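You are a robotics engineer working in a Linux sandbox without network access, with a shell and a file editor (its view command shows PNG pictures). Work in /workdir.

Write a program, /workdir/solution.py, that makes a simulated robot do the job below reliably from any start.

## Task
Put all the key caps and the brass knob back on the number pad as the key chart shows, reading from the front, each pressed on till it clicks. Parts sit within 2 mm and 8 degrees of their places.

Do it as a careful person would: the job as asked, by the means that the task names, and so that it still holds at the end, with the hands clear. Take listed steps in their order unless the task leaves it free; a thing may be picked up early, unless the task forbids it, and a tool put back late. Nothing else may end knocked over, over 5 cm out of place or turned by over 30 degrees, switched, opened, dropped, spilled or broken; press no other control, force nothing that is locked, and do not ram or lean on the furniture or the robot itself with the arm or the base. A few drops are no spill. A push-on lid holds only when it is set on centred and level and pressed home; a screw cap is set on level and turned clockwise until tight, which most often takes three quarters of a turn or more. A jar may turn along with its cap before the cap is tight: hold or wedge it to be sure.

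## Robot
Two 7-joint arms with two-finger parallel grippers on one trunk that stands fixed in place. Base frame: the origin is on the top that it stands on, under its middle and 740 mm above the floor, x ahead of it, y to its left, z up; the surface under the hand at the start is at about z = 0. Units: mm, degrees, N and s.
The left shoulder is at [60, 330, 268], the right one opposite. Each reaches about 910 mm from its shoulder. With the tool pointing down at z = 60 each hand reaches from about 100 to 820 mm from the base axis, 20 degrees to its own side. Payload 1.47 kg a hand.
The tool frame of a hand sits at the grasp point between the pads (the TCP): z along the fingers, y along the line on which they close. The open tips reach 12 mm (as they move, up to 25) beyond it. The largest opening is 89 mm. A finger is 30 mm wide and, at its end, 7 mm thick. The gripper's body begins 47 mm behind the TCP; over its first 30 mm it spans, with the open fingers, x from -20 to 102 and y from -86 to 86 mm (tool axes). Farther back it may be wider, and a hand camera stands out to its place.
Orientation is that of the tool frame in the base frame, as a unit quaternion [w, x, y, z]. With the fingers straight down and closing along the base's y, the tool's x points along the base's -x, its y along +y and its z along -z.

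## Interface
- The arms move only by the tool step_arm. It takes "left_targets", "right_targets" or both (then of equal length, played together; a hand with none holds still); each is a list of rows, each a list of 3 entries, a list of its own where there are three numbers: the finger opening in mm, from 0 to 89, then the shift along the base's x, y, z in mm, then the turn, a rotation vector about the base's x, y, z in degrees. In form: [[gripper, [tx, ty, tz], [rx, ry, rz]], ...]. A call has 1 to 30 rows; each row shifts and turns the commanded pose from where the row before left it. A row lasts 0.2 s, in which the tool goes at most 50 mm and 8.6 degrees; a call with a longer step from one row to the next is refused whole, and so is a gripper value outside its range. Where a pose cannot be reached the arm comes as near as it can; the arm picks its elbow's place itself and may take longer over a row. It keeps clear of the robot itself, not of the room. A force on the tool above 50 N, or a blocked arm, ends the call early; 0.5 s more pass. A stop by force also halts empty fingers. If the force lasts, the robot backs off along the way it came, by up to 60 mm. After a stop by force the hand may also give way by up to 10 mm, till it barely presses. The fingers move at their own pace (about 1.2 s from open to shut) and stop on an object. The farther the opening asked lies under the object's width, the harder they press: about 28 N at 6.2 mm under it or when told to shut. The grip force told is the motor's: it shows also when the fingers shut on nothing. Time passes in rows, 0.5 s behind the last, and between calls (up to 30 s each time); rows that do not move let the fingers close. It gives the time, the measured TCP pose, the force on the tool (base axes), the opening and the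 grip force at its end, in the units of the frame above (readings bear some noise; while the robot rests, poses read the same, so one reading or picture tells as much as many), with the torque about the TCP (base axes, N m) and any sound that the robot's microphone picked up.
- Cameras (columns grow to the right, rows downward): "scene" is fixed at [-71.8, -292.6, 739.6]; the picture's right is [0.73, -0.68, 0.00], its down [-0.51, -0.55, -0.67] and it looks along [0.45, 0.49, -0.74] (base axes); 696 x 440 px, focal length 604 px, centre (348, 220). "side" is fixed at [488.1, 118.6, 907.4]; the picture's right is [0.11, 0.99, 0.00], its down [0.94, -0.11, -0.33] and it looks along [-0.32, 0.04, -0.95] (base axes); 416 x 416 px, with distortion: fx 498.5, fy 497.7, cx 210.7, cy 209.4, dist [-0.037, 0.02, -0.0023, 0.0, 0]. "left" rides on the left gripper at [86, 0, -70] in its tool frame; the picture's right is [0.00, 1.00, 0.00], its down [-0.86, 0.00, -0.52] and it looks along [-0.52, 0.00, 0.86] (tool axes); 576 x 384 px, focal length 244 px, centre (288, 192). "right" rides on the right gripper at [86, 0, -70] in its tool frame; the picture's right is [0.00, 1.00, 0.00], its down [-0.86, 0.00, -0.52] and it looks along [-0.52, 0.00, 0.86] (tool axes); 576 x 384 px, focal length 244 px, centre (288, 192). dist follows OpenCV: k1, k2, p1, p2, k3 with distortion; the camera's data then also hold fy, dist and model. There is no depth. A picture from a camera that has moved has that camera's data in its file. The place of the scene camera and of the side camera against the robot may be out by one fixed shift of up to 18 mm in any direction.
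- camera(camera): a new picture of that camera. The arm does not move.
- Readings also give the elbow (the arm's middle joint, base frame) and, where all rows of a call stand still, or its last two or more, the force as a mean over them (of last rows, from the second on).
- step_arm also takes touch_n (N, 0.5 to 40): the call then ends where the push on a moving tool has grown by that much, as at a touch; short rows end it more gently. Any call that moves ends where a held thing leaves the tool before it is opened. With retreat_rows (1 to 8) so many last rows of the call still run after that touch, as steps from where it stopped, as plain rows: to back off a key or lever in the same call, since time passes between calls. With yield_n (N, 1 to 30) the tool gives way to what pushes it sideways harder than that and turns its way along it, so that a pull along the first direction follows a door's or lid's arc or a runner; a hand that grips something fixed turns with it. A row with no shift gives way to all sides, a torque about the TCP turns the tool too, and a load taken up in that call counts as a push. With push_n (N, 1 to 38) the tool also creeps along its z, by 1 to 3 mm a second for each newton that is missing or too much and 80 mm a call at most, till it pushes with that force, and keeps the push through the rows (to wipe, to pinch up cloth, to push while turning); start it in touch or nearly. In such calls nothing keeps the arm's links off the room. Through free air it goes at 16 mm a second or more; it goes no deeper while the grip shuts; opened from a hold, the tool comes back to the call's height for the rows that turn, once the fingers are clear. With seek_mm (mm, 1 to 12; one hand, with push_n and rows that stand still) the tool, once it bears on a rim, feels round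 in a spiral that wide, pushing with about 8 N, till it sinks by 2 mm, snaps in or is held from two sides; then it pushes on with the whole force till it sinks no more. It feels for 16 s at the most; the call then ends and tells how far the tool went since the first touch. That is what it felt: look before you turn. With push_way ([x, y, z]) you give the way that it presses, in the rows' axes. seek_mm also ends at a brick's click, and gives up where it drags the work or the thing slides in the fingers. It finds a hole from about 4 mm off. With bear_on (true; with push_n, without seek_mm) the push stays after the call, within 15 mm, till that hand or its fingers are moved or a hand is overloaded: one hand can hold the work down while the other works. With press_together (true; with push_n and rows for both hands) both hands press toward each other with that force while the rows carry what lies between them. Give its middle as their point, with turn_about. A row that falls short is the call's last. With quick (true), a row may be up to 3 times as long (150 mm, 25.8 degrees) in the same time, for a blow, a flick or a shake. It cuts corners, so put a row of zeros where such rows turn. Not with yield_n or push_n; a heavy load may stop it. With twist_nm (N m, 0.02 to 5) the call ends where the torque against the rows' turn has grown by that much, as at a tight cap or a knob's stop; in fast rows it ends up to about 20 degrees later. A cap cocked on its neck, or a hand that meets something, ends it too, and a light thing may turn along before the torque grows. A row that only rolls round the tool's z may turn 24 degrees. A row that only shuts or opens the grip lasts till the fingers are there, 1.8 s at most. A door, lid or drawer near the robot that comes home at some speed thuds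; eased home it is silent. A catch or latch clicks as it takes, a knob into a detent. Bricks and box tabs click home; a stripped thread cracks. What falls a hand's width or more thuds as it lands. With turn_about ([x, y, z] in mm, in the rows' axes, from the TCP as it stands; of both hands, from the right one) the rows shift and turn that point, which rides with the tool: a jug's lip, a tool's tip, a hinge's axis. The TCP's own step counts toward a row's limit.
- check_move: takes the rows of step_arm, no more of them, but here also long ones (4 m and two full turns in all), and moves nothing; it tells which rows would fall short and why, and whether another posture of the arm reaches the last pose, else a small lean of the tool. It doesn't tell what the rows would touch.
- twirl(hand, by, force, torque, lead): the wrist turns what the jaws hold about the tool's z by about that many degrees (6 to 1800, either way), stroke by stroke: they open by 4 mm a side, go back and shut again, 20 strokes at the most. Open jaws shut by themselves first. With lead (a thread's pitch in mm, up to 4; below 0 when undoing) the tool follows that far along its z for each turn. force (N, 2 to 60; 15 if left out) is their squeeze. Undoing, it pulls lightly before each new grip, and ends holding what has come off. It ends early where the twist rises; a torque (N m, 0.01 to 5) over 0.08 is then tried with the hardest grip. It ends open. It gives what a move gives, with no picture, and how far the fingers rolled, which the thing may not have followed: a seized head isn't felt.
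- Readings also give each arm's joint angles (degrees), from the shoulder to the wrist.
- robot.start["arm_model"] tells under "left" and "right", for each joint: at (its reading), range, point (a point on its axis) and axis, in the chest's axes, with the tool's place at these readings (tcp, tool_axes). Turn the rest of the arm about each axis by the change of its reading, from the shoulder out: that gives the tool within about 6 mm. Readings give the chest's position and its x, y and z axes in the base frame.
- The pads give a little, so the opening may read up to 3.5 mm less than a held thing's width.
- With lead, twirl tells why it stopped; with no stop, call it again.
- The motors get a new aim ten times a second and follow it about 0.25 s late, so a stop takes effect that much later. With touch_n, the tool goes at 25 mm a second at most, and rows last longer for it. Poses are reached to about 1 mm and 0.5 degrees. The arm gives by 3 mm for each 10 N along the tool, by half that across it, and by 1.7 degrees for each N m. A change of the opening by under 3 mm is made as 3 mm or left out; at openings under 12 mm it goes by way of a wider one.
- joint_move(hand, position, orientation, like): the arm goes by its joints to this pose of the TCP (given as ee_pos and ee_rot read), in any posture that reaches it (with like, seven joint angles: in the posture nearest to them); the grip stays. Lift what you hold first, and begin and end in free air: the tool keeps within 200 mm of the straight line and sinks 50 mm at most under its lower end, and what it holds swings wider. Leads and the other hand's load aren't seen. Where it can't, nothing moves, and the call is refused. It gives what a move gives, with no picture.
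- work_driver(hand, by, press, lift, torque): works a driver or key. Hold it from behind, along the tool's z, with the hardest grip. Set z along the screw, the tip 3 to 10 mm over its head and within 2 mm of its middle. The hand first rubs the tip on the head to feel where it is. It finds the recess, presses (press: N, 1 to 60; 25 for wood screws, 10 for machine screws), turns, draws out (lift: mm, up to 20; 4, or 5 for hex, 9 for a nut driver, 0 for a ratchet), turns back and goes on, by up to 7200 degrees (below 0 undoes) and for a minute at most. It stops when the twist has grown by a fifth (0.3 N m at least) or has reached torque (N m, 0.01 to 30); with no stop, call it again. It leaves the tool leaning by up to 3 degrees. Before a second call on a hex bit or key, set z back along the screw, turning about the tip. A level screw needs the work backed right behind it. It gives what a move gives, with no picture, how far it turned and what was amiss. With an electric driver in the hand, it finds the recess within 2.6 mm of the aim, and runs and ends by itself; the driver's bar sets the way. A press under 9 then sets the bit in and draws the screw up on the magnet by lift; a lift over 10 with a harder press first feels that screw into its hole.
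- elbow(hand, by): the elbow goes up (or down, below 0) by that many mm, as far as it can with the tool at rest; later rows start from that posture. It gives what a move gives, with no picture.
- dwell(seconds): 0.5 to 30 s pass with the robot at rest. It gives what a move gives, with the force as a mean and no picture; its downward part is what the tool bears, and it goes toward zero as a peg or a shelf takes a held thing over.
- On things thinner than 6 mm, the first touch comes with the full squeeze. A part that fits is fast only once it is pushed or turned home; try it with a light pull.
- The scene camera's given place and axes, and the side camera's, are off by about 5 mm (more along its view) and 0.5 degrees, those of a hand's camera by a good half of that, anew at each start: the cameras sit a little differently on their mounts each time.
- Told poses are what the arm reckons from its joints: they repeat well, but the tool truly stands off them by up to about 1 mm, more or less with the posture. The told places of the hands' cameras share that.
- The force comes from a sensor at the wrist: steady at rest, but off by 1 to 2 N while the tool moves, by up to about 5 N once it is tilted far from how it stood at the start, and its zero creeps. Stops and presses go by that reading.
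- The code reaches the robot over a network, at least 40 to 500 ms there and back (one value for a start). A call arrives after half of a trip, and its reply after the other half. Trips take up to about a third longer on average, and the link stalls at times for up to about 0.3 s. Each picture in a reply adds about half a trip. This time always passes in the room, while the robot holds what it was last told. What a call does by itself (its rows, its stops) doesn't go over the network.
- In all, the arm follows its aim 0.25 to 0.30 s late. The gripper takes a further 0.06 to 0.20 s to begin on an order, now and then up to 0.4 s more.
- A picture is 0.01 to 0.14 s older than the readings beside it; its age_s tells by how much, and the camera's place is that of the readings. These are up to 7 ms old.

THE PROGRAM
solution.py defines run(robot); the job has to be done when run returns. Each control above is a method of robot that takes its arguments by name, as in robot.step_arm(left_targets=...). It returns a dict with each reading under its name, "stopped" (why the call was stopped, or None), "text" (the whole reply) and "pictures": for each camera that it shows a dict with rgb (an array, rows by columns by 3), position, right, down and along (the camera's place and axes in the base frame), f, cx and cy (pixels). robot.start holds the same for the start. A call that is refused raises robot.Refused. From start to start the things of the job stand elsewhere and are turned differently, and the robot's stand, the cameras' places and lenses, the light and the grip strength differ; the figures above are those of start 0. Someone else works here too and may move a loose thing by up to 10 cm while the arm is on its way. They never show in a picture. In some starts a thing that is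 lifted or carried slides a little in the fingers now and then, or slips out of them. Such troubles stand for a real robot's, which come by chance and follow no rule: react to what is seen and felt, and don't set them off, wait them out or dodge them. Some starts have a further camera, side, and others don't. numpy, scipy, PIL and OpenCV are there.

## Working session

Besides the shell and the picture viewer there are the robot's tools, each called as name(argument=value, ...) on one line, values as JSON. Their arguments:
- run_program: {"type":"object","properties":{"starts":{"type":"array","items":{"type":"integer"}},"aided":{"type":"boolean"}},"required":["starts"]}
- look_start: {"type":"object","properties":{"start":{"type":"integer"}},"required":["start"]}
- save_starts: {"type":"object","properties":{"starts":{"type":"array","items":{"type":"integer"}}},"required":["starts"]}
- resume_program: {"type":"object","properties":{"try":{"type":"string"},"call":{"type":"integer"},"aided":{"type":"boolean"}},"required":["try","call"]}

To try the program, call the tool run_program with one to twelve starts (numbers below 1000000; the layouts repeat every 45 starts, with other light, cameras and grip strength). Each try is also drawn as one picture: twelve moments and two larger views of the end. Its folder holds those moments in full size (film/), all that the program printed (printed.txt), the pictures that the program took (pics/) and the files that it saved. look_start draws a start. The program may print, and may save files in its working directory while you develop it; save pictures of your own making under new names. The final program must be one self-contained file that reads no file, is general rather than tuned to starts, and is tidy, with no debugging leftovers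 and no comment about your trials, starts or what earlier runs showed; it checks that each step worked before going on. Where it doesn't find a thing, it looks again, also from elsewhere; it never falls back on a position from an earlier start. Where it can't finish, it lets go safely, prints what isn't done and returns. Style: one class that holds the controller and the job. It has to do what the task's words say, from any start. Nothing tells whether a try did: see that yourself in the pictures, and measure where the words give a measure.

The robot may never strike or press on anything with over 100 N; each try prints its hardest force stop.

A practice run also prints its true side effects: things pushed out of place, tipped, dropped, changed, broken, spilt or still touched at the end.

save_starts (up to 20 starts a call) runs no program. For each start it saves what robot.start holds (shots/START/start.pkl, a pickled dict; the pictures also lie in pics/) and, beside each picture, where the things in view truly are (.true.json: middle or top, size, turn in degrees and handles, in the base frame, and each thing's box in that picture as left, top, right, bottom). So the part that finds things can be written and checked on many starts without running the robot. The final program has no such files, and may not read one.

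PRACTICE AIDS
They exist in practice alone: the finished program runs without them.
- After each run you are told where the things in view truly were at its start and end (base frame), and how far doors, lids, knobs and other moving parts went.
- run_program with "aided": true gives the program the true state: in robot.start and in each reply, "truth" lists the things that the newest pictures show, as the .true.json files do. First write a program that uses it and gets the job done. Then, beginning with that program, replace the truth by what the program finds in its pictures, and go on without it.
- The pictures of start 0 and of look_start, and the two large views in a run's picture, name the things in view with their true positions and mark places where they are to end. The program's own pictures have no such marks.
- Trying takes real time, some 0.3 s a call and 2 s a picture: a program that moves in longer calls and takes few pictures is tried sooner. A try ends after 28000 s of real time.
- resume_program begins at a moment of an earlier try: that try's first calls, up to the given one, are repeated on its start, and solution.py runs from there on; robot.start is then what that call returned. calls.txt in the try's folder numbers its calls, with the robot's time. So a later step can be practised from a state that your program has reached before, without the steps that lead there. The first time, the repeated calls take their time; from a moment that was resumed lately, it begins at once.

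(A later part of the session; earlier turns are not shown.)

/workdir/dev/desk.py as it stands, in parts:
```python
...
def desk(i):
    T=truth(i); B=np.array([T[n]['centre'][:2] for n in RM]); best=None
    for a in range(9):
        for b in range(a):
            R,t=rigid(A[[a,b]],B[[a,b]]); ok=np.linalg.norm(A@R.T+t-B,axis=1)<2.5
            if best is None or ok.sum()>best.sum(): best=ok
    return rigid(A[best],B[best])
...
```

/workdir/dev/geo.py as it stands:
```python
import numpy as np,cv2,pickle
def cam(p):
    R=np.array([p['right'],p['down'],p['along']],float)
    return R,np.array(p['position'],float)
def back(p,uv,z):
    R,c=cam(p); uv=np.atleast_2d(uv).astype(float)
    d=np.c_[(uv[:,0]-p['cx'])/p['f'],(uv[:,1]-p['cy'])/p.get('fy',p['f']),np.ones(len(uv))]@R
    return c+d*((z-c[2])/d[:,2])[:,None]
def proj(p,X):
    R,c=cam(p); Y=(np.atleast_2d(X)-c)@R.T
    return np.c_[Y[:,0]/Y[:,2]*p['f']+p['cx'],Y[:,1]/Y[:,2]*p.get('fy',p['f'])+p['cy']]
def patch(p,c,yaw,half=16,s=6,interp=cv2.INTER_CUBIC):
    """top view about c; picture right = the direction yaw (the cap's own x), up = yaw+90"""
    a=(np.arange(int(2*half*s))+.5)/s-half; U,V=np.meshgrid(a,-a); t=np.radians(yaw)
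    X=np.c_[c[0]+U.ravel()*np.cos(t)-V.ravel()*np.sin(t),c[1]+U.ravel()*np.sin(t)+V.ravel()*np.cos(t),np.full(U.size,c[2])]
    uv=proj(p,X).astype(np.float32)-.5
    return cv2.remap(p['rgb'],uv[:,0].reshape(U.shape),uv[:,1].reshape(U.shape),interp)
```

```bash
cd /workdir; cat dev/ba.py; cat dev/room.py; cat dev/desk.py; cat dev/truth.py; cat dev/body2.py; cat solution.py
```

```text
import sys; sys.path.insert(0,'dev')
from geo import *
from lib import q2R,Rz
from scipy.optimize import least_squares
from scipy.spatial.transform import Rotation as Ro
U=19.05
GRID={'lock':(0,0),'divide':(0,1),'times':(0,2),'minus':(0,3),'seven':(1,0),'eight':(1,1),'nine':(1,2),'plus':(1.5,3),'four':(2,0),'five':(2,1),'six':(2,2),'one':(3,0),'two':(3,1),'three':(3,2),'enter':(3.5,3),'zero':(4,.5),'dot':(4,2)}
G=np.array([[(2-r)*U,(1.5-c)*U] for r,c in GRID.values()])
def reds(p):
    im=cv2.GaussianBlur(p['rgb'].astype(np.float32),(0,0),0.6); r,g,b=im[...,0],im[...,1],im[...,2]
    red=r-np.maximum(g,b)
    m=(red>18)&(g<0.62*r)&(g-b<0.3*red)
    n,l,st,c=cv2.connectedComponentsWithStats(m.astype(np.uint8)); out=[]
    for i in range(1,n):
        if 6<st[i,4]<500:
            x,y,w,h=st[i,:4]; sl=np.s_[max(y-2,0):y+h+2,max(x-2,0):x+w+2]; v=red[sl]; t=np.percentile(red[l==i],90)
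            w=np.clip((v/t-0.25)/0.3,0,1); ys,xs=np.mgrid[sl[0].start:sl[0].start+v.shape[0],sl[1].start:sl[1].start+v.shape[1]]
            out.append([(xs*w).sum()/w.sum()+.5,(ys*w).sum()/w.sum()+.5])
    return np.array(out).reshape(-1,2)
def fix(p,x):
    R,c=cam(p); q=dict(p); R2=Ro.from_rotvec(np.radians(x[3:6])).as_matrix()@R
    q['position']=c+R.T@x[:3]; q['right'],q['down'],q['along']=R2; return q
def stems(pad,z): return np.c_[G@Rz(pad[2])[:2,:2].T+pad[:2],np.full(17,z)]
def solve(P,pad,z=26.5,free_z=False):
    obs=[]
    for p in P:
        d=reds(p)
        if not len(d): continue
        W=back(p,d,z); D=np.linalg.norm(W[:,None]-stems(pad,z)[None],axis=2); ok=D.min(1)<6
        if ok.sum()>5: obs.append((p,d[ok],D.argmin(1)[ok]))
    def res(x): return np.concatenate([(proj(fix(p,x),stems(x[6:9],z+x[9]*free_z)[k])-d).ravel() for p,d,k in obs]+[x[:3]/10,x[3:6],x[9:]/10])
    r=least_squares(res,np.r_[np.zeros(6),pad,0],loss='soft_l1',f_scale=.5)
    return r.x,obs,np.sqrt(np.mean(r.fun**2))
if __name__=='__main__':
    np.set_printoptions(suppress=True,precision=2,linewidth=150)
    A=[s['pictures']['left'] for s in pickle.load(open('runs/007_start0/shots.pkl','rb'))]
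    B=[s['pictures']['left'] for s in pickle.load(open('runs/005_start0/shots.pkl','rb')) if 'left' in s['pictures']]
    for P in(A,B[:8],A+B):
        for fz in(0,1):
            x,obs,e=solve(P,np.array([311,126.5,-4.7]),free_z=fz); print(len(obs),x,e)
    x,obs,e=solve(A,np.array([311,126.5,-4.7]))
    for p,d,k in obs: print(p['position'],len(d),(back(fix(p,x),d,26.5)-stems(x[6:9],26.5)[k]).mean(0),(back(fix(p,x),d,26.5)-stems(x[6:9],26.5)[k]).std(0))
import sys; sys.path.insert(0,'dev')
from geo import *
from desk import desk
def mat_points(p):
    im=cv2.GaussianBlur(p['rgb'].astype(np.float32),(0,0),1); r,g,b=im.transpose(2,0,1)
    m=(g>1.22*r+3)&(b>r+0.25*(g-r))&(g>b)
    m=cv2.morphologyEx(m.astype(np.uint8),cv2.MORPH_OPEN,np.ones((3,3)))
    n,l,st,_=cv2.connectedComponentsWithStats(m); out=[]
    for i in range(1,n):
        if st[i,4]<100: continue
        v,u=np.nonzero(l==i); W=back(p,np.c_[u,v]+.5,4)[:,:2].astype(np.float32)
        hull=cv2.convexHull(W)[:,0]
        if cv2.contourArea(hull)>3000: out.append(hull)
    return out
def sample(p,X,blur=0.8):
    im=np.log(cv2.GaussianBlur(p['rgb'].astype(np.float32),(0,0),blur)+8)
    uv=proj(p,X.reshape(-1,3)).astype(np.float32).reshape(*X.shape[:2],2)-.5
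    return cv2.remap(im,uv[...,0],uv[...,1],cv2.INTER_LINEAR,borderValue=(np.nan,)*3)
def edge(p,pts,heading,span,reach,turn):
    best=[]
    for a in np.radians(heading+np.arange(-turn,turn+.1,1)):
        n=np.array([np.cos(a),np.sin(a)]); t=np.array([-n[1],n[0]]); s=pts@t; d=(pts@n).max()+np.arange(0,reach,2.)
        XY=d[:,None,None]*n+np.linspace(s.min()-span,s.max()+span,80)[None,:,None]*t
        im=sample(p,np.dstack([XY,np.zeros(XY.shape[:2])]))
        g=im[4:]-im[:-4]; ok=np.isfinite(g[...,0]).sum(1)>20
        if not ok.any(): continue
        sc=np.zeros(len(g)); sc[ok]=np.linalg.norm(np.nanmedian(g[ok],1),axis=1)
        for i in range(1,len(sc)-1):
            if sc[i]>=sc[i-1] and sc[i]>sc[i+1]: best.append((sc[i],2*i+4,n,d[i+2]))
    top=max(b[0] for b in best); near=min(b[1] for b in best if b[0]>0.5*top)
    return max((b for b in best if b[1]<near+16),key=lambda b:b[0])
if __name__=='__main__':
    for i in range(48):
        s=pickle.load(open(f'shots/{i}/start.pkl','rb')); p=s['pictures']['left']; R,t=desk(i)
        H=mat_points(p); pts=np.vstack(H); left=max(H,key=lambda h:h[:,1].max())
        sc,g,n,d=edge(p,left,90,40,200,12); c=left.mean(0); q=c+n*(d-c@n)
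        print(i,[int(cv2.contourArea(h)) for h in H],'wall %.2f gap %d desk y %.0f ang %.1f'%(sc,g,(q-t)@R[:,1],np.degrees(np.arcsin(n@R[:,0]))),end=' | ')
        sc,g,n,d=edge(p,pts,0,-30,150,16); c=pts.mean(0); q=c+n*(d-c@n)
        print('chart %.2f gap %d desk x %.0f ang %.1f'%(sc,g,(q-t)@R[:,0],np.degrees(np.arcsin(n@R[:,1]))))
    s=pickle.load(open('shots/1/start.pkl','rb')); p=s['pictures']['scene']
    F=back(p,[[410,208],[563,327]],0); print(F,np.linalg.norm(F[0]-F[1]))
    for z in range(200,300,10):
        T=back(p,[[484,71],[675,153]],z); print(z,np.round(T[:,:2]-F[:,:2]).ravel(),np.linalg.norm(T[0]-T[1]).round())
import sys; sys.path.insert(0,'dev')
from geo import *
from truth import truth
from lib import q2R
RM=['brass knob','divide key cap','minus key cap','seven key cap','eight key cap','five key cap','one key cap','three key cap','enter key cap']
def rigid(A,B):
    a,b=A.mean(0),B.mean(0); H=(A-a).T@(B-b); th=np.arctan2(H[0,1]-H[1,0],H[0,0]+H[1,1])
    R=np.array([[np.cos(th),-np.sin(th)],[np.sin(th),np.cos(th)]]); return R,b-R@a
T2=truth(15); A=np.array([T2[n]['centre'][:2] for n in RM])
def desk(i):
    T=truth(i); B=np.array([T[n]['centre'][:2] for n in RM]); best=None
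    for a in range(9):
        for b in range(a):
            R,t=rigid(A[[a,b]],B[[a,b]]); ok=np.linalg.norm(A@R.T+t-B,axis=1)<2.5
            if best is None or ok.sum()>best.sum(): best=ok
    return rigid(A[best],B[best])
def ortho(p,R,t,z=0,x0=-100,x1=700,y0=-150,y1=700,s=0.5):
    xs=np.arange(x1,x0,-1/s); ys=np.arange(y1,y0,-1/s); Y,X=np.meshgrid(ys,xs)
    W=np.c_[X.ravel(),Y.ravel()]@R.T+t; uv=proj(p,np.c_[W,np.full(len(W),z)]).astype(np.float32)-.5
    return cv2.remap(p['rgb'][:,:,::-1],uv[:,0].reshape(X.shape),uv[:,1].reshape(X.shape),cv2.INTER_LINEAR)
if __name__=='__main__':
    for i in range(0,48,4):
        s=pickle.load(open(f'shots/{i}/start.pkl','rb'))
        for h in ('left',):
            p=s['pictures'][h]; Rt=q2R(s[h+'_ee_rot'])
            print(i,h,p['f'],p['cx'],p['cy'],p.get('dist'),p['rgb'].shape,np.round(Rt.T@(p['position']-s[h+'_ee_pos']),1),np.round(Rt.T@p['along'],3))
    print({(p['f'],p['cx'],p['cy'],'dist' in p) for i in range(48) for h in('left','right') for p in [pickle.load(open(f'shots/{i}/start.pkl','rb'))['pictures'][h]]})
    ims=[]
    for i in [0,9,25,31,11,14,16,8]:
        s=pickle.load(open(f'shots/{i}/start.pkl','rb')); R,t=desk(i)
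        im=np.ascontiguousarray(ortho(s['pictures']['left'],R,t))
        for g in range(-100,701,100):
            cv2.line(im,((700-g)//2,0),((700-g)//2,400),(0,255,255) if g==500 else (90,90,90),1); cv2.line(im,(0,(700-g)//2),(425,(700-g)//2),(0,255,255) if g==500 else (90,90,90),1)
        ims.append(im)
    cv2.imwrite('dev/a.png',np.vstack([np.hstack(ims[:4]),np.hstack(ims[4:])]))
    for i in range(45):
        T=truth(i); R,t=desk(i)
        C=np.array([v['centre'][:2] for v in T.values()]); D=(C-t)@R
        r=np.linalg.norm(C-[60,330],axis=1); rr=np.linalg.norm(C-[60,-330],axis=1)
        print(i,'yaw %.1f'%np.degrees(np.arctan2(R[1,0],R[0,0])),'rL',int(r.min()),int(r.max()),'rR of nearest',int(rr[r.argmin()]),'desk x',int(D[:,0].min()),int(D[:,0].max()),'y',int(D[:,1].min()),int(D[:,1].max()),'pad~',np.round(R@[345,195]+t))
import json,glob,pickle,numpy as np
def truth(i):
    T={}
    for f in glob.glob(f'shots/{i}/pics/*.true.json'):
        for t in json.load(open(f))['things']:
            T[t['name']]=t
    return T
if __name__=='__main__':
    names={}
    for i in range(48):
        T=truth(i)
        s=pickle.load(open(f'shots/{i}/start.pkl','rb'))
        for n,t in T.items(): names.setdefault(n,[]).append((i,t))
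        def c(n):
            return [int(v) for v in T[n]['centre'][:2]]+[int(T[n]['yaw'])] if n in T else None
        print(i,len(T),'side' in s['pictures'],'L',np.round(s['left_ee_pos']).astype(int),'R',np.round(s['right_ee_pos']).astype(int),'knob',c('brass knob'),'nine',c('nine key cap'),'plus',c('plus key cap'),'8',c('eight key cap'))
    for n,l in names.items():
        print(n,len(l),l[0][1]['size'],l[0][1].get('foot_top_z'),set(t['tilt'] for _,t in l), sorted(int(t['yaw']) for _,t in l) if 'cap' in n else '')
from body import *
LINKS=[(0,(0,0,-250),(0,0,-40),50),(0,(0,-18,0),(0,20,0),50),(1,(0,20,0),(0,65,0),48),(1,(0,65,0),(0,62,130),48),(1,(0,62,130),(0,0,150),48),(1,(0,0,130),(0,0,190),48),
 (2,(0,0,190),(52,0,293),48),(2,(52,-22,293),(52,20,293),48),(3,(52,20,293),(52,55,293),46),(3,(52,55,293),(-25,50,400),44),(3,(-25,50,400),(-25,0,410),44),(3,(-25,0,405),(-25,0,470),44),
 (4,(-25,0,470),(-25,48,560),38),(4,(-25,48,560),(-25,48,636),36),(5,(-25,40,636),(-25,-28,636),38),(5,(-25,0,636),(-101,0,690),38),(5,(-101,0,630),(-101,0,730),40)]
if __name__=='__main__':
    ims=[]
    for i,c,cr in [(11,'scene',(120,20,450,380)),(24,'side',(0,15,220,375)),(31,'scene',(110,90,650,450))]:
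        s=pickle.load(open(f'shots/{i}/start.pkl','rb')); K=Kin(s,'left')
        im=draw(s['pictures'][c],K,K.at,LINKS,1.6); im=np.pad(im,((0,60),(0,0),(0,0))); x0,y0,x1,y1=(np.array(cr)*1.6).astype(int); ims.append(im[y0:y0+570,x0:x1])
    top=np.hstack(ims); ims=[]
    S=pickle.load(open('runs/006_start1/shots.pkl','rb')); K=Kin(pickle.load(open('shots/1/start.pkl','rb')),'left')
    for k in(0,2,5): ims.append(draw(S[k]['pictures']['scene'],K,S[k]['state']['left_joint angles'],LINKS)[:,:580])
    bot=np.hstack(ims); w=min(top.shape[1],bot.shape[1])
    cv2.imwrite('dev/a.png',np.vstack([top[:,:w],bot[:,:w]]))
    K=Kin(pickle.load(open('shots/0/start.pkl','rb')),'left')
    from desk import desk
    R,t=desk(0)
    for q in ([54,-15,-17,156,-7,39,-175],[-27,40,84,131,-51,56,-134],[38,-19,0,148,0,50,-146],[36,-19,0,163,0,36,-148],[32,-17,5,157,2,39,-148]):
        L=linkframes(K,q); print(q,max((((L[j][0]@np.array(e)+L[j][1])[:2]-t)@R[:,1]+r,j) for j,a,b,r in LINKS for e in(a,b)))
import sys,os
sys.path.insert(0,'/workdir/dev')
from lib import *
from kin import Kin
def run(robot):
    c=Ctl(robot); h='left'; K=Kin(robot.start,h)
    say=c.say; c.say=lambda h:None
    c.go('right',[400,-300,320])
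    c.go(h,[330,200,220],grip=26)
    p=np.array([330,115,160.]); R=Rz(-5)@DOWN
    c.jm(h,p,R,posture(K,p,R))
    c.go(h,[315.9,25.9,70],Rz(3)@DOWN)
    c.go(h,[315.9,25.9,42]); c.go(h,[315.9,25.9,38],step=2)
    c.go(h,grip=8,hold=2); say(h)
    c.go(h,[315.9,25.9,80]); c.snap(h); print(tr(c.shots[-1],'one'))
    T=np.array([296.16,157.3,0])
    c.go(h,T+[0,0,80],Rz(-4.9)@DOWN); c.go(h,T+[0,0,66],step=5); c.snap(h)
    for ax in (0,1):
      for d in (-3,-2.5,-2,-1.5,-1,-.5,0,.5,1,1.5,2,2.5,3):
        o=np.zeros(3); o[ax]=d
        c.go(h,T+o+[0,0,66],hold=1); a=np.array(c.last['left_ee_pos'])-T
        r=c.go(h,T+o+[0,0,58],step=.6,touch_n=1.5); b=np.array(r['left_ee_pos'])-T
        print(ax,d,'from',a,'to',b,'F',r['left_wrist_force'],r['left_opening'],'snap' in r['text'])
        c.go(h,c.pos[h]*[1,1,0]+[0,0,66])
    c.snap(h); print(tr(c.shots[-1],'one'))
    c.save()
```

View /workdir/start0/pics/000_scene.png

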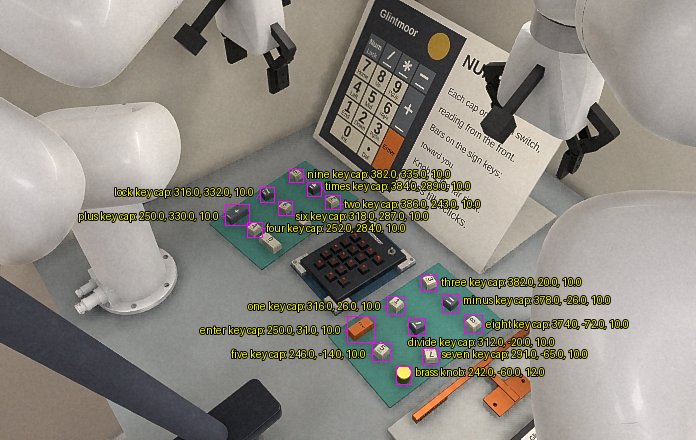

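View /workdir/start0/pics/000_left.png

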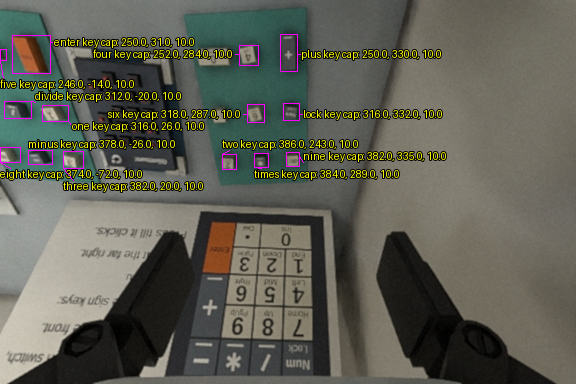

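```bash
cd /workdir; cut -c1-200 runs/006_start1/printed.txt | head -40; echo; cut -c1-200 runs/008_start0/printed.txt | head -40; python - <<'E'
import pickle,numpy as np
s=pickle.load(open('shots/0/start.pkl','rb'))
print(s['arm_model']['left'])
E
```

```text
t 2.6 r cmd [ 400. -300.  320.] at [399.3, -300.3, 320.3] F [-0.2, 0.3, 0.2] op 88.8 0.1 q [17, -27, -10, 127, -4, 79, -170] 
t 5.1 l cmd [330. 340. 260.] at [329.9, 339.9, 259.9] F [0.3, 0.1, -0.2] op 25.9 0.0 q [-40, -48, 28, 146, 21, 80, 155] 
[[ 12.15879387 -15.28968179 -12.         137.27338592 176.28522639
  -57.75669616   2.57359131]] [ True]
t 9.6 l cmd [290. 340. 200.] at [289.6, 340.0, 199.9] F [-0.4, -0.2, 0.1] op 25.9 0.0 q [16, -15, -15, 137, 175, -57, 4] 
t 11.0 l cmd [290. 340. 130.] at [289.4, 340.1, 129.7] F [-0.2, 0.1, 0.3] op 25.9 0.1 q [16, -8, -17, 143, 176, -44, 2] 
t 12.2 l cmd [290. 340.  80.] at [290.1, 340.2, 80.0] F [0.0, -0.1, -0.1] op 25.9 0.1 q [61, -3, -62, 146, 175, -35, 3] 
CHECK [240, 330, 80] every row is in reach
CHECK [200, 330, 80] left hand would fall short: row 1 (row 1: the arm would meet the robot's body; short by 41.0 mm and 0.0 degrees; no clear posture reaches the last pose from here; it does with the
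CHECK [180, 330, 80] left hand would fall short: row 1 (row 1: the arm would meet the robot's body; short by 61.0 mm and 0.0 degrees; no clear posture reaches the last pose from here; it does with the
CHECK [160, 330, 80] left hand would fall short: row 1 (row 1: the arm would meet the robot's body; short by 82.0 mm and 0.0 degrees; no clear posture reaches the last pose from here)
CHECK [140, 330, 80] left hand would fall short: row 1 (row 1: the arm would meet the robot's body; short by 102.0 mm and 0.0 degrees; no clear posture reaches the last pose from here)
t 14.6 l cmd [250. 340.  80.] at [250.5, 340.5, 80.3] F [0.3, -0.2, 0.1] op 25.9 0.1 q [55, -15, -49, 155, 160, -36, 22] 
t 16.5 l cmd [250. 340.  80.] at [250.7, 339.8, 80.4] F [0.3, -0.3, -0.4] op 25.9 0.0 q [42, -11, -39, 154, 167, -35, 59] 
t 18.4 l cmd [250. 340.  80.] at [249.8, 340.0, 79.9] F [-0.5, 0.1, -0.4] op 25.9 0.1 q [31, -10, -30, 154, 171, -34, 99] 
CHECK [220, 330, 80] every row is in reach
CHECK [200, 330, 80] every row is in reach
CHECK [180, 330, 80] left hand would fall short: row 1 (row 1: the arm would meet the robot's body; short by 18.0 mm and 0.0 degrees; no clear posture reaches the last pose from here; it does with the
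CHECK [160, 330, 80] left hand would fall short: row 1 (row 1: the arm would meet the robot's body; short by 38.0 mm and 0.0 degrees; no clear posture reaches the last pose from here)
CHECK [140, 330, 80] left hand would fall short: row 1 (row 1: the arm would meet the robot's body; short by 58.0 mm and 0.0 degrees; no clear posture reaches the last pose from here)
t 22.7 l cmd [250. 340.  80.] at [250.2, 339.9, 79.8] F [-0.2, 0.1, -0.3] op 25.9 0.0 q [54, -14, -48, 155, 161, -35, 22] 
t 25.8 l cmd [250. 340.  80.] at [250.1, 340.5, 79.9] F [-0.5, -0.1, -0.1] op 25.9 0.0 q [78, -30, -63, 158, 139, -44, -39] 
t 28.4 l cmd [250. 340.  80.] at [250.1, 340.3, 80.3] F [-0.1, -0.2, -0.2] op 25.9 0.0 q [88, -47, -68, 161, 124, -56, -81] 
CHECK [220, 330, 80] every row is in reach
CHECK [200, 330, 80] every row is in reach
CHECK [180, 330, 80] left hand would fall short: row 1 (row 1: the arm would meet the robot's body; short by 7.0 mm and 0.0 degrees; no clear posture reaches the last pose from here; it does with the 
CHECK [160, 330, 80] left hand would fall short: row 1 (row 1: the arm would meet the robot's body; short by 28.0 mm and 0.0 degrees; no clear posture reaches the last pose from here)
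CHECK [140, 330, 80] left hand would fall short: row 1 (row 1: the arm would meet the robot's body; short by 49.0 mm and 0.0 degrees; no clear posture reaches the last pose from here)
t 31.9 l cmd [250. 340.  80.] at [250.3, 340.5, 79.5] F [-0.5, 0.0, -0.4] op 25.9 0.0 q [79, -30, -64, 158, 139, -44, -39] 
t 33.4 l cmd [250. 200.  80.] at [250.0, 199.9, 80.3] F [-0.3, 0.1, -0.2] op 25.9 0.2 q [123, -14, -79, 147, 156, -38, -27] 
t 34.7 l cmd [350. 160.  80.] at [350.5, 160.2, 80.1] F [0.0, 0.3, -0.3] op 25.9 0.1 q [156, -31, -111, 126, 140, -48, -19] 
t 37.2 l cmd [250. 450.  80.] at [249.3, 449.6, 80.5] F [-0.3, 0.1, -0.3] op 25.9 0.0 q [61, -34, -75, 153, 132, -48, -63] 
t 38.5 l cmd [290. 340.  80.] at [289.8, 339.0, 80.5] F [0.1, 0.4, -0.5] op 25.9 0.0 q [90, -23, -77, 149, 144, -41, -48] 
t 39.9 l cmd [290. 340. 160.] at [289.8, 339.8, 160.1] F [-0.2, 0.3, -0.7] op 25.9 0.0 q [76, -32, -58, 144, 147, -58, -49] 
t 41.1 l cmd [290. 340.  80.] at [290.2, 340.3, 80.2] F [-0.1, 0.2, 0.0] op 25.9 0.0 q [89, -22, -77, 149, 144, -41, -49] 
t 42.2 l cmd [290. 340. 160.] at [289.8, 339.8, 159.8] F [-0.3, 0.3, -0.6] op 25.9 0.1 q [75, -32, -58, 144, 147, -58, -49] 
t 43.3 l cmd [290. 340.  80.] at [290.3, 340.2, 80.7] F [-0.2, -0.1, 0.0] op 25.9 0.3 q [89, -22, -78, 149, 145, -41, -50] 
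t 44.4 l cmd [290. 340. 160.] at [290.1, 339.7, 159.8] F [-0.1, 0.4, -0.3] op 25.9 0.1 q [75, -31, -58, 144, 148, -57, -50] 
t 45.5 l cmd [290. 340.  80.] at [290.0, 340.2, 80.3] F [0.1, 0.0, -0.3] op 25.9 0.2 q [89, -21, -78, 149, 146, -41, -50] 
t 48.4 l cmd [290. 340.  80.] at [290.1, 340.0, 80.4] F [0.1, 0.2, -0.2] op 25.9 0.2 q [89, -21, -77, 149, 146, -40, -50] 

t 2.8 r cmd [ 400. -300.  320.] at [399.9, -299.8, 319.9] F [0.0, -0.1, 0.1] op 88.8 0.0 q [18, -27, -10, 127, -4, 79, -170] 
t 4.3 l cmd [330. 200. 220.] at [329.9, 199.0, 220.1] F [-0.1, 0.0, 0.1] op 25.6 0.1 q [-46, -66, 52, 144, 46, 89, 161] 
t 11.1 l cmd [330. 115. 160.] at [330.0, 115.1, 159.2] F [0.1, 0.1, 0.1] op 25.6 0.0 q [38, -19, 0, 148, 0, 50, -146] 
t 12.4 l cmd [315.9  25.9  70. ] at [316.3, 25.1, 69.4] F [0.2, -0.3, -0.1] op 25.6 0.2 q [42, 2, 7, 143, 0, 33, -126] 
t 13.3 l cmd [315.9  25.9  42. ] at [316.4, 25.2, 41.9] F [0.0, -0.2, 0.3] op 25.6 0.1 q [42, 7, 7, 144, -2, 28, -125] 
t 14.5 l cmd [315.9  25.9  37. ] at [315.9, 25.4, 36.9] F [0.0, 0.0, 0.0] op 25.6 0.1 q [42, 8, 7, 144, -2, 27, -125] 
t 15.3 l cmd [315.9  26.4  37.1] at [316.0, 26.2, 37.1] F [0.1, -0.4, 0.2] op 25.6 0.2 q [42, 8, 7, 144, -2, 27, -125] 
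t 16.0 l cmd [315.8  26.1  37. ] at [315.7, 26.1, 36.9] F [0.1, 0.0, 0.0] op 25.6 0.1 q [42, 8, 7, 144, -2, 27, -125] 
t 16.8 l cmd [316.   25.9  37.1] at [315.8, 26.1, 36.9] F [0.0, -0.2, 0.0] op 25.6 0.1 q [42, 8, 7, 144, -2, 27, -125] 
([316.0, 26.0, 10.0], -87.0, 0, [4.0, 16.0])
t 18.7 l cmd [316.   25.9  37.1] at [315.7, 26.1, 36.9] F [0.1, 0.0, 0.0] op 16.0 21.1 q [42, 8, 7, 144, -2, 27, -125] 
([316.0, 26.0, 10.0], -87.0, 0, [4.0, 16.0])
t 19.7 l cmd [315.9  25.9  80. ] at [316.0, 26.2, 79.9] F [0.1, -0.1, -0.4] op 16.0 21.2 q [41, 1, 8, 143, 0, 35, -126] 
([316.0, 26.0, 53.0], -87.0, 0, [47.0, 59.0])
t 21.9 l cmd [296.2 157.3  80. ] at [296.8, 157.1, 79.5] F [-0.1, -0.2, 0.1] op 16.0 20.3 q [36, -18, 0, 163, 0, 34, -148] 
t 23.2 l cmd [296.2 157.3  65. ] at [297.3, 156.7, 65.4] F [0.1, -0.1, 0.1] op 16.0 21.2 q [36, -15, 0, 164, 0, 31, -148] 
t 24.8 l cmd [295.  157.9  64.6] at [295.4, 158.3, 64.1] F [0.0, -0.2, 0.1] op 16.0 20.9 q [36, -15, 0, 164, 0, 31, -148] 
t 25.6 l cmd [295.8 156.9  65.5] at [296.3, 157.4, 65.4] F [0.0, -0.1, 0.0] op 16.0 21.2 q [36, -15, 0, 164, 0, 31, -148] 
([297.0, 157.0, 39.0], -95.0, 0, [32.0, 45.0])
t 26.8 l cmd [295.8 156.9  64.8] at [296.2, 157.5, 65.4] F [0.0, -0.1, -0.1] op 16.0 20.8 q [36, -15, 0, 164, 0, 31, -148] 
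t 28.0 l cmd [295.8 156.9  64.1] at [296.4, 157.5, 64.2] F [0.1, -0.2, -0.1] op 16.0 21.1 q [36, -15, 0, 164, 0, 30, -148] 
t 29.1 l cmd [295.8 156.9  63.4] at [296.1, 157.4, 63.3] F [-0.1, -0.1, 0.2] op 16.0 20.9 q [36, -15, 0, 164, 0, 30, -148] 
t 30.3 l cmd [295.8 156.9  62.7] at [296.2, 157.7, 62.2] F [0.1, 0.0, 0.2] op 16.0 20.7 q [36, -14, 0, 164, 0, 30, -148] 
t 31.5 l cmd [295.8 156.9  62. ] at [296.2, 157.6, 62.3] F [0.2, -0.1, 0.1] op 16.0 21.1 q [36, -14, 0, 164, 0, 30, -148] 
t 32.7 l cmd [295.8 156.9  61.3] at [296.1, 157.5, 61.0] F [0.0, -0.2, 0.1] op 16.0 21.3 q [36, -14, 0, 164, 0, 30, -148] 
t 33.9 l cmd [295.8 156.9  60.6] at [296.3, 157.5, 60.1] F [0.1, -0.2, 0.1] op 16.0 21.2 q [36, -14, 0, 164, 0, 29, -148] 
t 35.0 l cmd [295.8 156.9  59.9] at [296.3, 157.5, 60.1] F [0.1, -0.1, 0.1] op 16.0 21.2 q [36, -14, 0, 164, 0, 29, -148] 
t 36.2 l cmd [295.8 156.9  59.2] at [296.3, 157.5, 59.2] F [0.2, -0.2, 0.4] op 16.0 21.0 q [36, -14, 0, 164, 0, 29, -148] 
t 37.4 l cmd [295.8 156.9  58.5] at [296.5, 157.4, 59.1] F [-0.2, 0.3, 2.7] op 16.0 21.1 q [36, -14, 0, 164, 0, 29, -148] 
t 38.6 l cmd [295.8 156.9  57.8] at [296.5, 157.4, 59.1] F [-0.3, 0.3, 2.7] op 16.0 21.2 q [36, -14, 0, 164, 0, 29, -148] 
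t 39.7 l cmd [295.8 156.9  57.1] at [296.6, 157.3, 59.0] F [-1.6, 1.3, 5.8] op 16.0 20.7 q [36, -14, 0, 164, 0, 29, -148] 
t 40.9 l cmd [295.8 156.9  56.4] at [296.6, 157.3, 58.9] F [-2.8, 2.1, 8.6] op 16.0 21.0 q [36, -14, 0, 164, 0, 29, -148] 
t 42.1 l cmd [295.8 156.9  55.7] at [296.6, 157.3, 58.9] F [-2.8, 2.1, 8.6] op 16.0 20.8 q [36, -14, 0, 164, 0, 29, -148] 
t 43.2 l cmd [295.8 156.9  55. ] at [296.4, 157.2, 58.1] F [-3.2, 2.3, 9.4] op 16.0 20.6 q [36, -13, 0, 164, 0, 29, -148] ['heard: snap']
t 44.4 l cmd [295.8 156.9  54.3] at [296.4, 157.2, 58.0] F [-4.1, 2.7, 11.9] op 16.0 20.6 q [36, -13, 0, 164, 0, 29, -148] 
t 45.6 l cmd [295.8 156.9  53.6] at [296.4, 157.2, 58.0] F [-4.0, 2.8, 11.8] op 16.0 21.1 q [36, -13, 0, 164, 0, 29, -148] 
t 46.8 l cmd [295.8 156.9  52.9] at [296.5, 157.1, 58.0] F [-5.1, 3.5, 14.8] op 16.0 20.8 q [36, -13, 0, 164, 0, 29, -148] 
t 47.9 l cmd [295.8 156.9  52.2] at [296.5, 157.1, 58.0] F [-5.9, 4.2, 17.6] op 16.0 20.8 q [36, -13, 0, 164, 0, 29, -148] 
t 49.1 l cmd [295.8 156.9  51.5] at [296.5, 157.1, 58.0] F [-5.9, 4.1, 17.4] op 16.0 20.7 q [36, -13, 0, 164, 0, 29, -148] 
t 50.3 l cmd [295.8 156.9  50.8] at [296.7, 156.9, 58.0] F [-6.8, 4.6, 20.0] op 16.0 21.4 q [36, -13, 0, 164, 0, 29, -148] 
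{'at': [-55.9, -59.06, 38.31, 144.88, 32.15, 88.11, 145.03], 'range': [[-175.0, 175.0], [-116.0, 118.0], [-175.0, 175.0], [-3.0, 181.0], [-175.0, 175.0], [-95.0, 178.0], [-175.0, 175.0]], 'point': [[60.0, 330.0, 0.0], [60.0, 330.0, 0.0], [-80.9, 121.9, 150.7], [-42.1, 121.2, 186.0], [263.8, 285.0, 240.2], [263.8, 285.0, 240.2], [326.0, 328.5, 143.2]], 'axis': [[0.0, 0.0, -1.0], [-0.828, 0.5607, 0.0], [0.4809, 0.7102, -0.5142], [-0.471, 0.7039, 0.5316], [-0.8188, -0.5731, 0.0334], [-0.5734, 0.8193, -0.0002], [0.0002, 0.0004, 1.0]], 'slides': [False, False, False, False, False, False, False], 'tcp': [326.0, 328.5, -6.6], 'tool_axes': [[-1.0, -0.0003, 0.0002], [-0.0003, 1.0, -0.0004], [-0.0002, -0.0004, -1.0]]}
```

```bash
cd /workdir; python - <<'E'
import sys; sys.path.insert(0,'dev')
from geo import *
from desk import desk
ims=[]
for i in range(45):
    s=pickle.load(open(f'shots/{i}/start.pkl','rb')); R,t=desk(i); p=s['pictures']['left']
    # view the chart plane
    u=np.linspace(430,120,120); v=np.linspace(290,-10,116); U,V=np.meshgrid(u,v)
    D=np.c_[490+V.ravel()*.5,U.ravel()]@R.T+t
    uv=proj(p,np.c_[D,V.ravel()*.866]).astype(np.float32)
    ims.append(cv2.remap(p['rgb'][:,:,::-1],uv[:,0].reshape(U.shape),uv[:,1].reshape(U.shape),cv2.INTER_LINEAR))
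cv2.imwrite('dev/a.png',cv2.resize(np.vstack([np.hstack(ims[k:k+9]) for k in range(0,45,9)]),None,fx=1.3,fy=1.3))
E
```

```text
(no output)
```

View /workdir/dev/a.png

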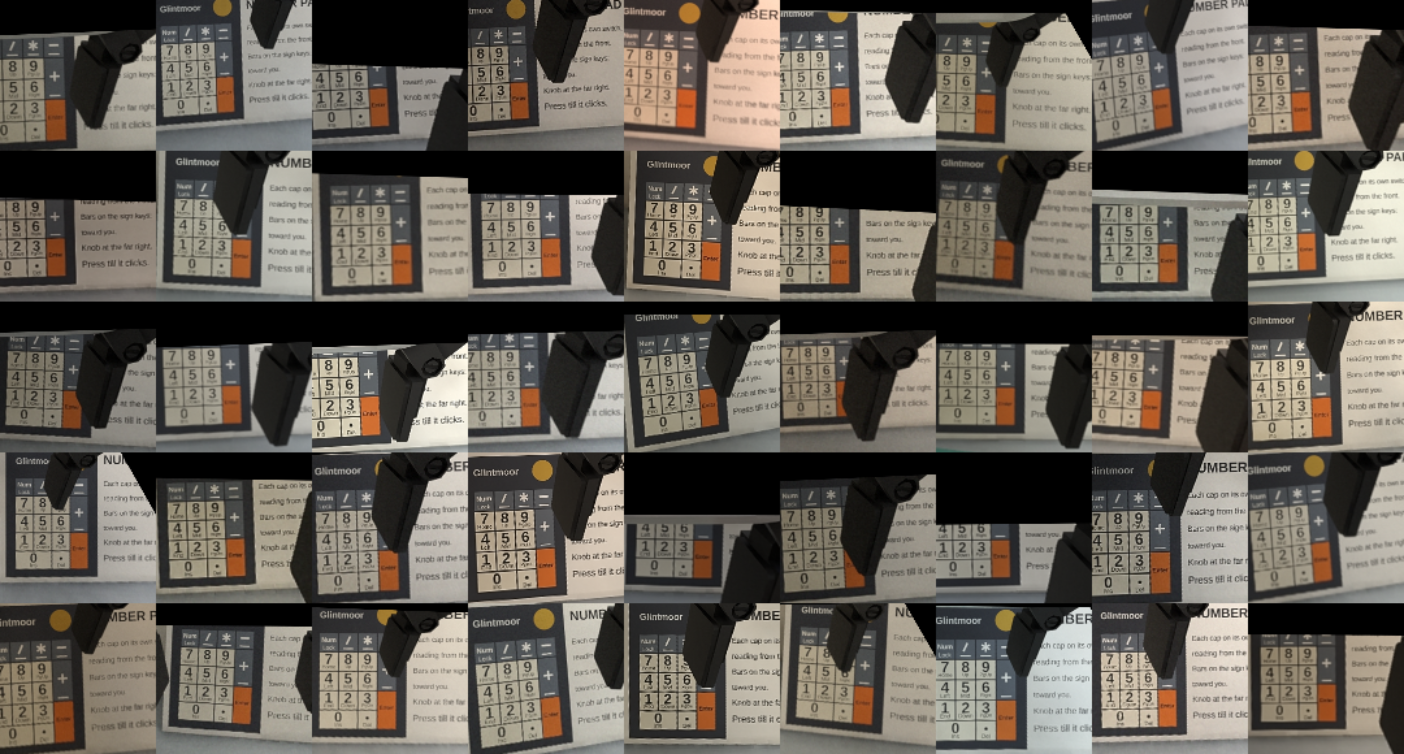

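```bash
cd /workdir; cat dev/body.py; python dev/kin.py | head -32; python dev/room.py | cut -c1-120
```

```text
import sys; sys.path.insert(0,'dev')
from geo import *
from kin import Kin
from scipy.spatial.transform import Rotation as Ro
# link, from, to (arm straight up, from the shoulder), radius
LINKS=[(0,(0,0,-250),(0,0,-40),50),(0,(0,0,0),(0,20,0),52),(1,(0,0,0),(0,85,0),50),(1,(0,85,0),(0,85,60),48),(1,(0,85,70),(0,0,130),48),(1,(0,0,130),(0,0,190),48),
 (2,(0,0,190),(52,0,293),48),(2,(52,0,293),(52,-10,293),48),(3,(52,0,293),(52,-75,293),46),(3,(52,-75,293),(-25,-70,350),45),(3,(-25,-70,350),(-25,0,420),45),(3,(-25,0,420),(-25,0,470),42),
 (4,(-25,0,470),(-25,50,560),40),(4,(-25,50,560),(-25,50,636),38),(5,(-25,50,636),(-25,0,636),40),(5,(-25,0,636),(-101,0,690),38),(5,(-101,0,630),(-101,0,730),40)]
def frames(K,q):
    out=[];R=np.eye(3);t=np.zeros(3)
    for j in range(7):
        Q=Ro.from_rotvec(np.radians(q[j]-K.at[j])*K.A[j]).as_matrix(); t=t+R@(K.P[j]-Q@K.P[j]); R=R@Q; out.append((R,t))
    return out
def linkframes(K,q):
    F0=frames(K,np.zeros(7)); F=frames(K,q); S=K.P[0]
    return [(R@R0.T, R@R0.T@(S-t0)+t) for (R0,t0),(R,t) in zip(F0,F)]
def draw(p,K,q,links=LINKS,sc=1):
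    im=cv2.resize(p['rgb'][:,:,::-1],None,fx=sc,fy=sc,interpolation=cv2.INTER_CUBIC); L=linkframes(K,q)
    cols=[(255,0,0),(0,160,0),(0,0,255),(200,0,200),(0,160,255),(255,160,0),(0,0,0)]
    for l in range(7):
        m=np.zeros(im.shape[:2],np.uint8)
        for j,a,b,r in links:
            if j!=l: continue
            for s in np.linspace(0,1,15):
                X=L[j][0]@(np.array(a)*(1-s)+np.array(b)*s)+L[j][1]; d=(X-p['position'])@p['along']
                if d>r*1.5: cv2.circle(m,tuple((proj(p,X)[0]*sc).astype(int)),int(r*p['f']/d*sc),1,-1)
        cv2.drawContours(im,cv2.findContours(m,cv2.RETR_LIST,cv2.CHAIN_APPROX_NONE)[0],-1,cols[l],1)
    return im
if __name__=='__main__':
    C=[]
    for i in range(48):
        s=pickle.load(open(f'shots/{i}/start.pkl','rb')); K=Kin(s,'left'); P=K.fk(K.at)[2][0]
        for c in('scene','side'):
            p=s['pictures'].get(c)
            if p is None: continue
            uv=proj(p,P[[0,3,5]]); H,W=p['rgb'].shape[:2]
            if (uv>45).all() and (uv<[W-45,H-45]).all(): C.append((i,c,p,K))
    print([c[:2] for c in C])
    ims=[]
    for i,c,p,K in C[:6]:
        im=draw(p,K,K.at); o=np.zeros((440,696,3),np.uint8); o[:min(440,im.shape[0]),:min(696,im.shape[1])]=im[:440,:696]; ims.append(o)
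    while len(ims)<6: ims.append(ims[0]*0)
    cv2.imwrite('dev/a.png',np.vstack([np.hstack(ims[:3]),np.hstack(ims[3:])]))
[[ -41.   329.9 1150.4]]
[[[-1.  0.  0.]
  [-0. -1. -0.]
  [ 0. -0.  1.]]]
[[[  59.9  330.   268.1]
  [  59.9  330.   268.1]
  [  59.9  330.   561.1]
  [ 112.4  330.   561.1]
  [  34.9  330.   903.7]
  [  34.9  330.   903.7]
  [ -41.1  330.  1000.6]]]
[[[ 0.  0. -1.]
  [ 0.  1.  0.]
  [-0.  0. -1.]
  [ 0.  1. -0.]
  [-0. -0. -1.]
  [-0.  1.  0.]
  [-0.  0. -1.]]]
125 [  -0.  -123.2    0.   203.6    0.    99.7   -0. ] False
125 [  -0.   -12.     0.   167.9 -180.   -24.1  180. ] True
150 [ -0.  -62.6   0.  193.3  -0.   49.2  -0. ] True
150 [  -0.    -7.3    0.   163.1 -180.   -24.2  180. ] True
180 [ -0.  -41.3   0.  186.7  -0.   34.6  -0. ] True
180 [  -0.    -2.1    0.   157.2 -180.   -24.9  180. ] True
220 [ -0.  -25.8   0.  178.8  -0.   27.   -0. ] True
220 [  -0.     4.2    0.   149.3 -180.   -26.5  180. ] True
260 [ -0.  -15.6   0.  171.1  -0.   24.5  -0. ] True
260 [  -0.    10.1    0.   141.1 -180.   -28.8  180. ] True
300 [ -0.   -7.6   0.  163.4  -0.   24.2  -0. ] True
300 [  -0.    15.8    0.   132.5 -180.   -31.6  180. ] True
400 [ -0.    8.3   0.  143.6  -0.   28.1  -0. ] True
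400 [  -0.    30.5    0.   108.8 -180.   -40.7  180. ] True
0 [28710, 19910] wall 0.66 gap 88 desk y 532 ang -1.3 | chart 0.63 gap 34 desk x 473 ang 3.3
1 [19280, 17447] wall 0.93 gap 86 desk y 532 ang -2.0 | chart 0.70 gap 62 desk x 527 ang 4.0
2 [28722, 28959] wall 1.00 gap 60 desk y 530 ang -1.5 | chart 0.48 gap 80 desk x 512 ang 6.5
3 [28014, 26929] wall 0.89 gap 82 desk y 529 ang -1.3 | chart 0.77 gap 80 desk x 522 ang 4.3
4 [17309, 9524] wall 0.91 gap 96 desk y 533 ang -2.5 | chart 0.72 gap 26 desk x 490 ang -3.5
5 [28648, 29131] wall 0.60 gap 80 desk y 533 ang -0.9 | chart 0.62 gap 68 desk x 506 ang 2.9
6 [5300, 12717] wall 1.18 gap 50 desk y 530 ang -0.9 | chart 0.57 gap 26 desk x 483 ang -3.1
7 [18505, 19568] wall 1.26 gap 96 desk y 536 ang -1.0 | chart 1.20 gap 40 desk x 514 ang 11.0
8 [28584, 28430] wall 1.08 gap 46 desk y 534 ang -1.4 | chart 0.53 gap 66 desk x 511 ang 6.4
9 [28949, 21292] wall 0.46 gap 74 desk y 538 ang 1.4 | chart 0.50 gap 102 desk x 512 ang 2.6
10 [26884, 23261] wall 1.09 gap 84 desk y 533 ang -0.9 | chart 0.68 gap 34 desk x 497 ang -3.1
11 [29285, 29112] wall 0.51 gap 70 desk y 532 ang -1.6 | chart 0.51 gap 42 desk x 484 ang 2.6
12 [29566, 29535] wall 0.48 gap 82 desk y 525 ang -1.3 | chart 1.75 gap 78 desk x 521 ang 2.3
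13 [25585, 21573] wall 0.62 gap 60 desk y 523 ang -1.6 | chart 0.64 gap 36 desk x 500 ang -4.4
14 [28528, 27831] wall 0.75 gap 92 desk y 531 ang 1.4 | chart 0.55 gap 38 desk x 484 ang 0.6
15 [28200, 26869] wall 0.94 gap 102 desk y 537 ang -1.0 | chart 0.49 gap 24 desk x 489 ang -5.0
16 [28674, 27605] wall 0.86 gap 58 desk y 532 ang 1.4 | chart 0.73 gap 54 desk x 505 ang -1.4
17 [28061, 26171] wall 1.14 gap 56 desk y 530 ang -2.1 | chart 0.75 gap 78 desk x 521 ang 3.1
18 [26265, 24974] wall 0.94 gap 96 desk y 528 ang 0.0 | chart 0.62 gap 34 desk x 497 ang -4.0
19 [30025, 28716] wall 0.50 gap 58 desk y 537 ang -1.7 | chart 0.55 gap 90 desk x 533 ang 2.7
20 [28429, 21593] wall 0.96 gap 84 desk y 531 ang -1.2 | chart 0.80 gap 50 desk x 487 ang 4.2
21 [24022, 29822] wall 0.97 gap 78 desk y 532 ang -0.9 | chart 0.67 gap 60 desk x 510 ang 2.9
22 [23411, 22911] wall 0.56 gap 86 desk y 537 ang -3.7 | chart 0.77 gap 44 desk x 509 ang 9.7
23 [27753, 24653] wall 0.83 gap 38 desk y 536 ang -0.9 | chart 0.50 gap 94 desk x 543 ang 3.9
24 [29009, 29378] wall 0.45 gap 74 desk y 538 ang -0.0 | chart 0.45 gap 34 desk x 514 ang -1.0
25 [27908, 27780] wall 0.99 gap 114 desk y 532 ang -1.0 | chart 0.17 gap 6 desk x 479 ang -10.0
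26 [17747, 18517] wall 0.52 gap 92 desk y 534 ang -2.6 | chart 0.73 gap 48 desk x 488 ang 3.6
27 [3664, 13870] wall 1.16 gap 76 desk y 539 ang -2.0 | chart 1.90 gap 48 desk x 522 ang -0.0
28 [29115, 28938] wall 0.63 gap 44 desk y 528 ang -1.3 | chart 0.51 gap 76 desk x 513 ang 3.3
29 [23024, 25862] wall 0.93 gap 100 desk y 532 ang -0.7 | chart 0.58 gap 38 desk x 480 ang 3.7
30 [28341, 28194] wall 0.74 gap 80 desk y 531 ang -1.6 | chart 0.80 gap 28 desk x 487 ang 4.6
31 [28799, 28670] wall 0.84 gap 102 desk y 537 ang -0.6 | chart 0.44 gap 52 desk x 507 ang -2.4
32 [29495, 19851] wall 1.13 gap 54 desk y 530 ang -1.1 | chart 0.85 gap 48 desk x 481 ang 5.1
33 [29158, 28224] wall 0.79 gap 90 desk y 530 ang -0.9 | chart 0.43 gap 74 desk x 514 ang 1.9
34 [21974, 24055] wall 0.91 gap 86 desk y 541 ang -2.3 | chart 0.69 gap 30 desk x 476 ang 2.3
35 [19942, 28584] wall 0.87 gap 72 desk y 534 ang -1.1 | chart 0.52 gap 76 desk x 506 ang 9.1
36 [11007, 8200] wall 0.92 gap 70 desk y 532 ang -2.5 | chart 0.67 gap 40 desk x 483 ang 3.5
37 [29359, 22827] wall 0.41 gap 80 desk y 538 ang -1.3 | chart 0.64 gap 46 desk x 510 ang -4.7
38 [10272, 11411] wall 1.05 gap 100 desk y 535 ang -0.1 | chart 0.55 gap 50 desk x 499 ang 0.1
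39 [26285, 21543] wall 0.56 gap 60 desk y 537 ang -3.8 | chart 0.64 gap 26 desk x 488 ang 8.8
40 [26556, 28163] wall 0.97 gap 50 desk y 531 ang -0.8 | chart 0.75 gap 52 desk x 500 ang -0.2
41 [6034, 8218] wall 1.51 gap 88 desk y 537 ang -3.1 | chart 1.85 gap 52 desk x 517 ang -5.9
42 [11769, 7759] wall 0.88 gap 58 desk y 533 ang 0.3 | chart 0.64 gap 36 desk x 481 ang 0.7
43 [21732, 27204] wall 1.04 gap 38 desk y 533 ang -1.0 | chart 0.69 gap 54 desk x 508 ang 1.0
44 [28908, 27642] wall 0.56 gap 112 desk y 534 ang -1.0 | chart 0.40 gap 82 desk x 534 ang 1.0
45 [16173, 21892] wall 1.05 gap 90 desk y 533 ang -1.2 | chart 0.65 gap 36 desk x 470 ang 4.2
46 [21188, 18995] wall 0.96 gap 86 desk y 532 ang -1.0 | chart 0.86 gap 64 desk x 524 ang 4.0
47 [28956, 18626] wall 0.57 gap 54 desk y 532 ang -0.4 | chart 0.75 gap 72 desk x 510 ang 5.4
[[435.67 591.67   0.  ]
 [497.81 189.14   0.  ]] 407.30241586145866
200 [253. 173. 257. 107.] 473.0
210 [235. 147. 238.  92.] 462.0
220 [218. 121. 219.  77.] 451.0
230 [200.  95. 200.  62.] 440.0
240 [183.  69. 181.  47.] 429.0
250 [165.  43. 162.  32.] 418.0
260 [148.  17. 143.  17.] 407.0
270 [130.  -9. 124.   2.] 396.0
280 [113. -35. 105. -13.] 385.0
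290 [ 95. -61.  85. -28.] 373.0
```

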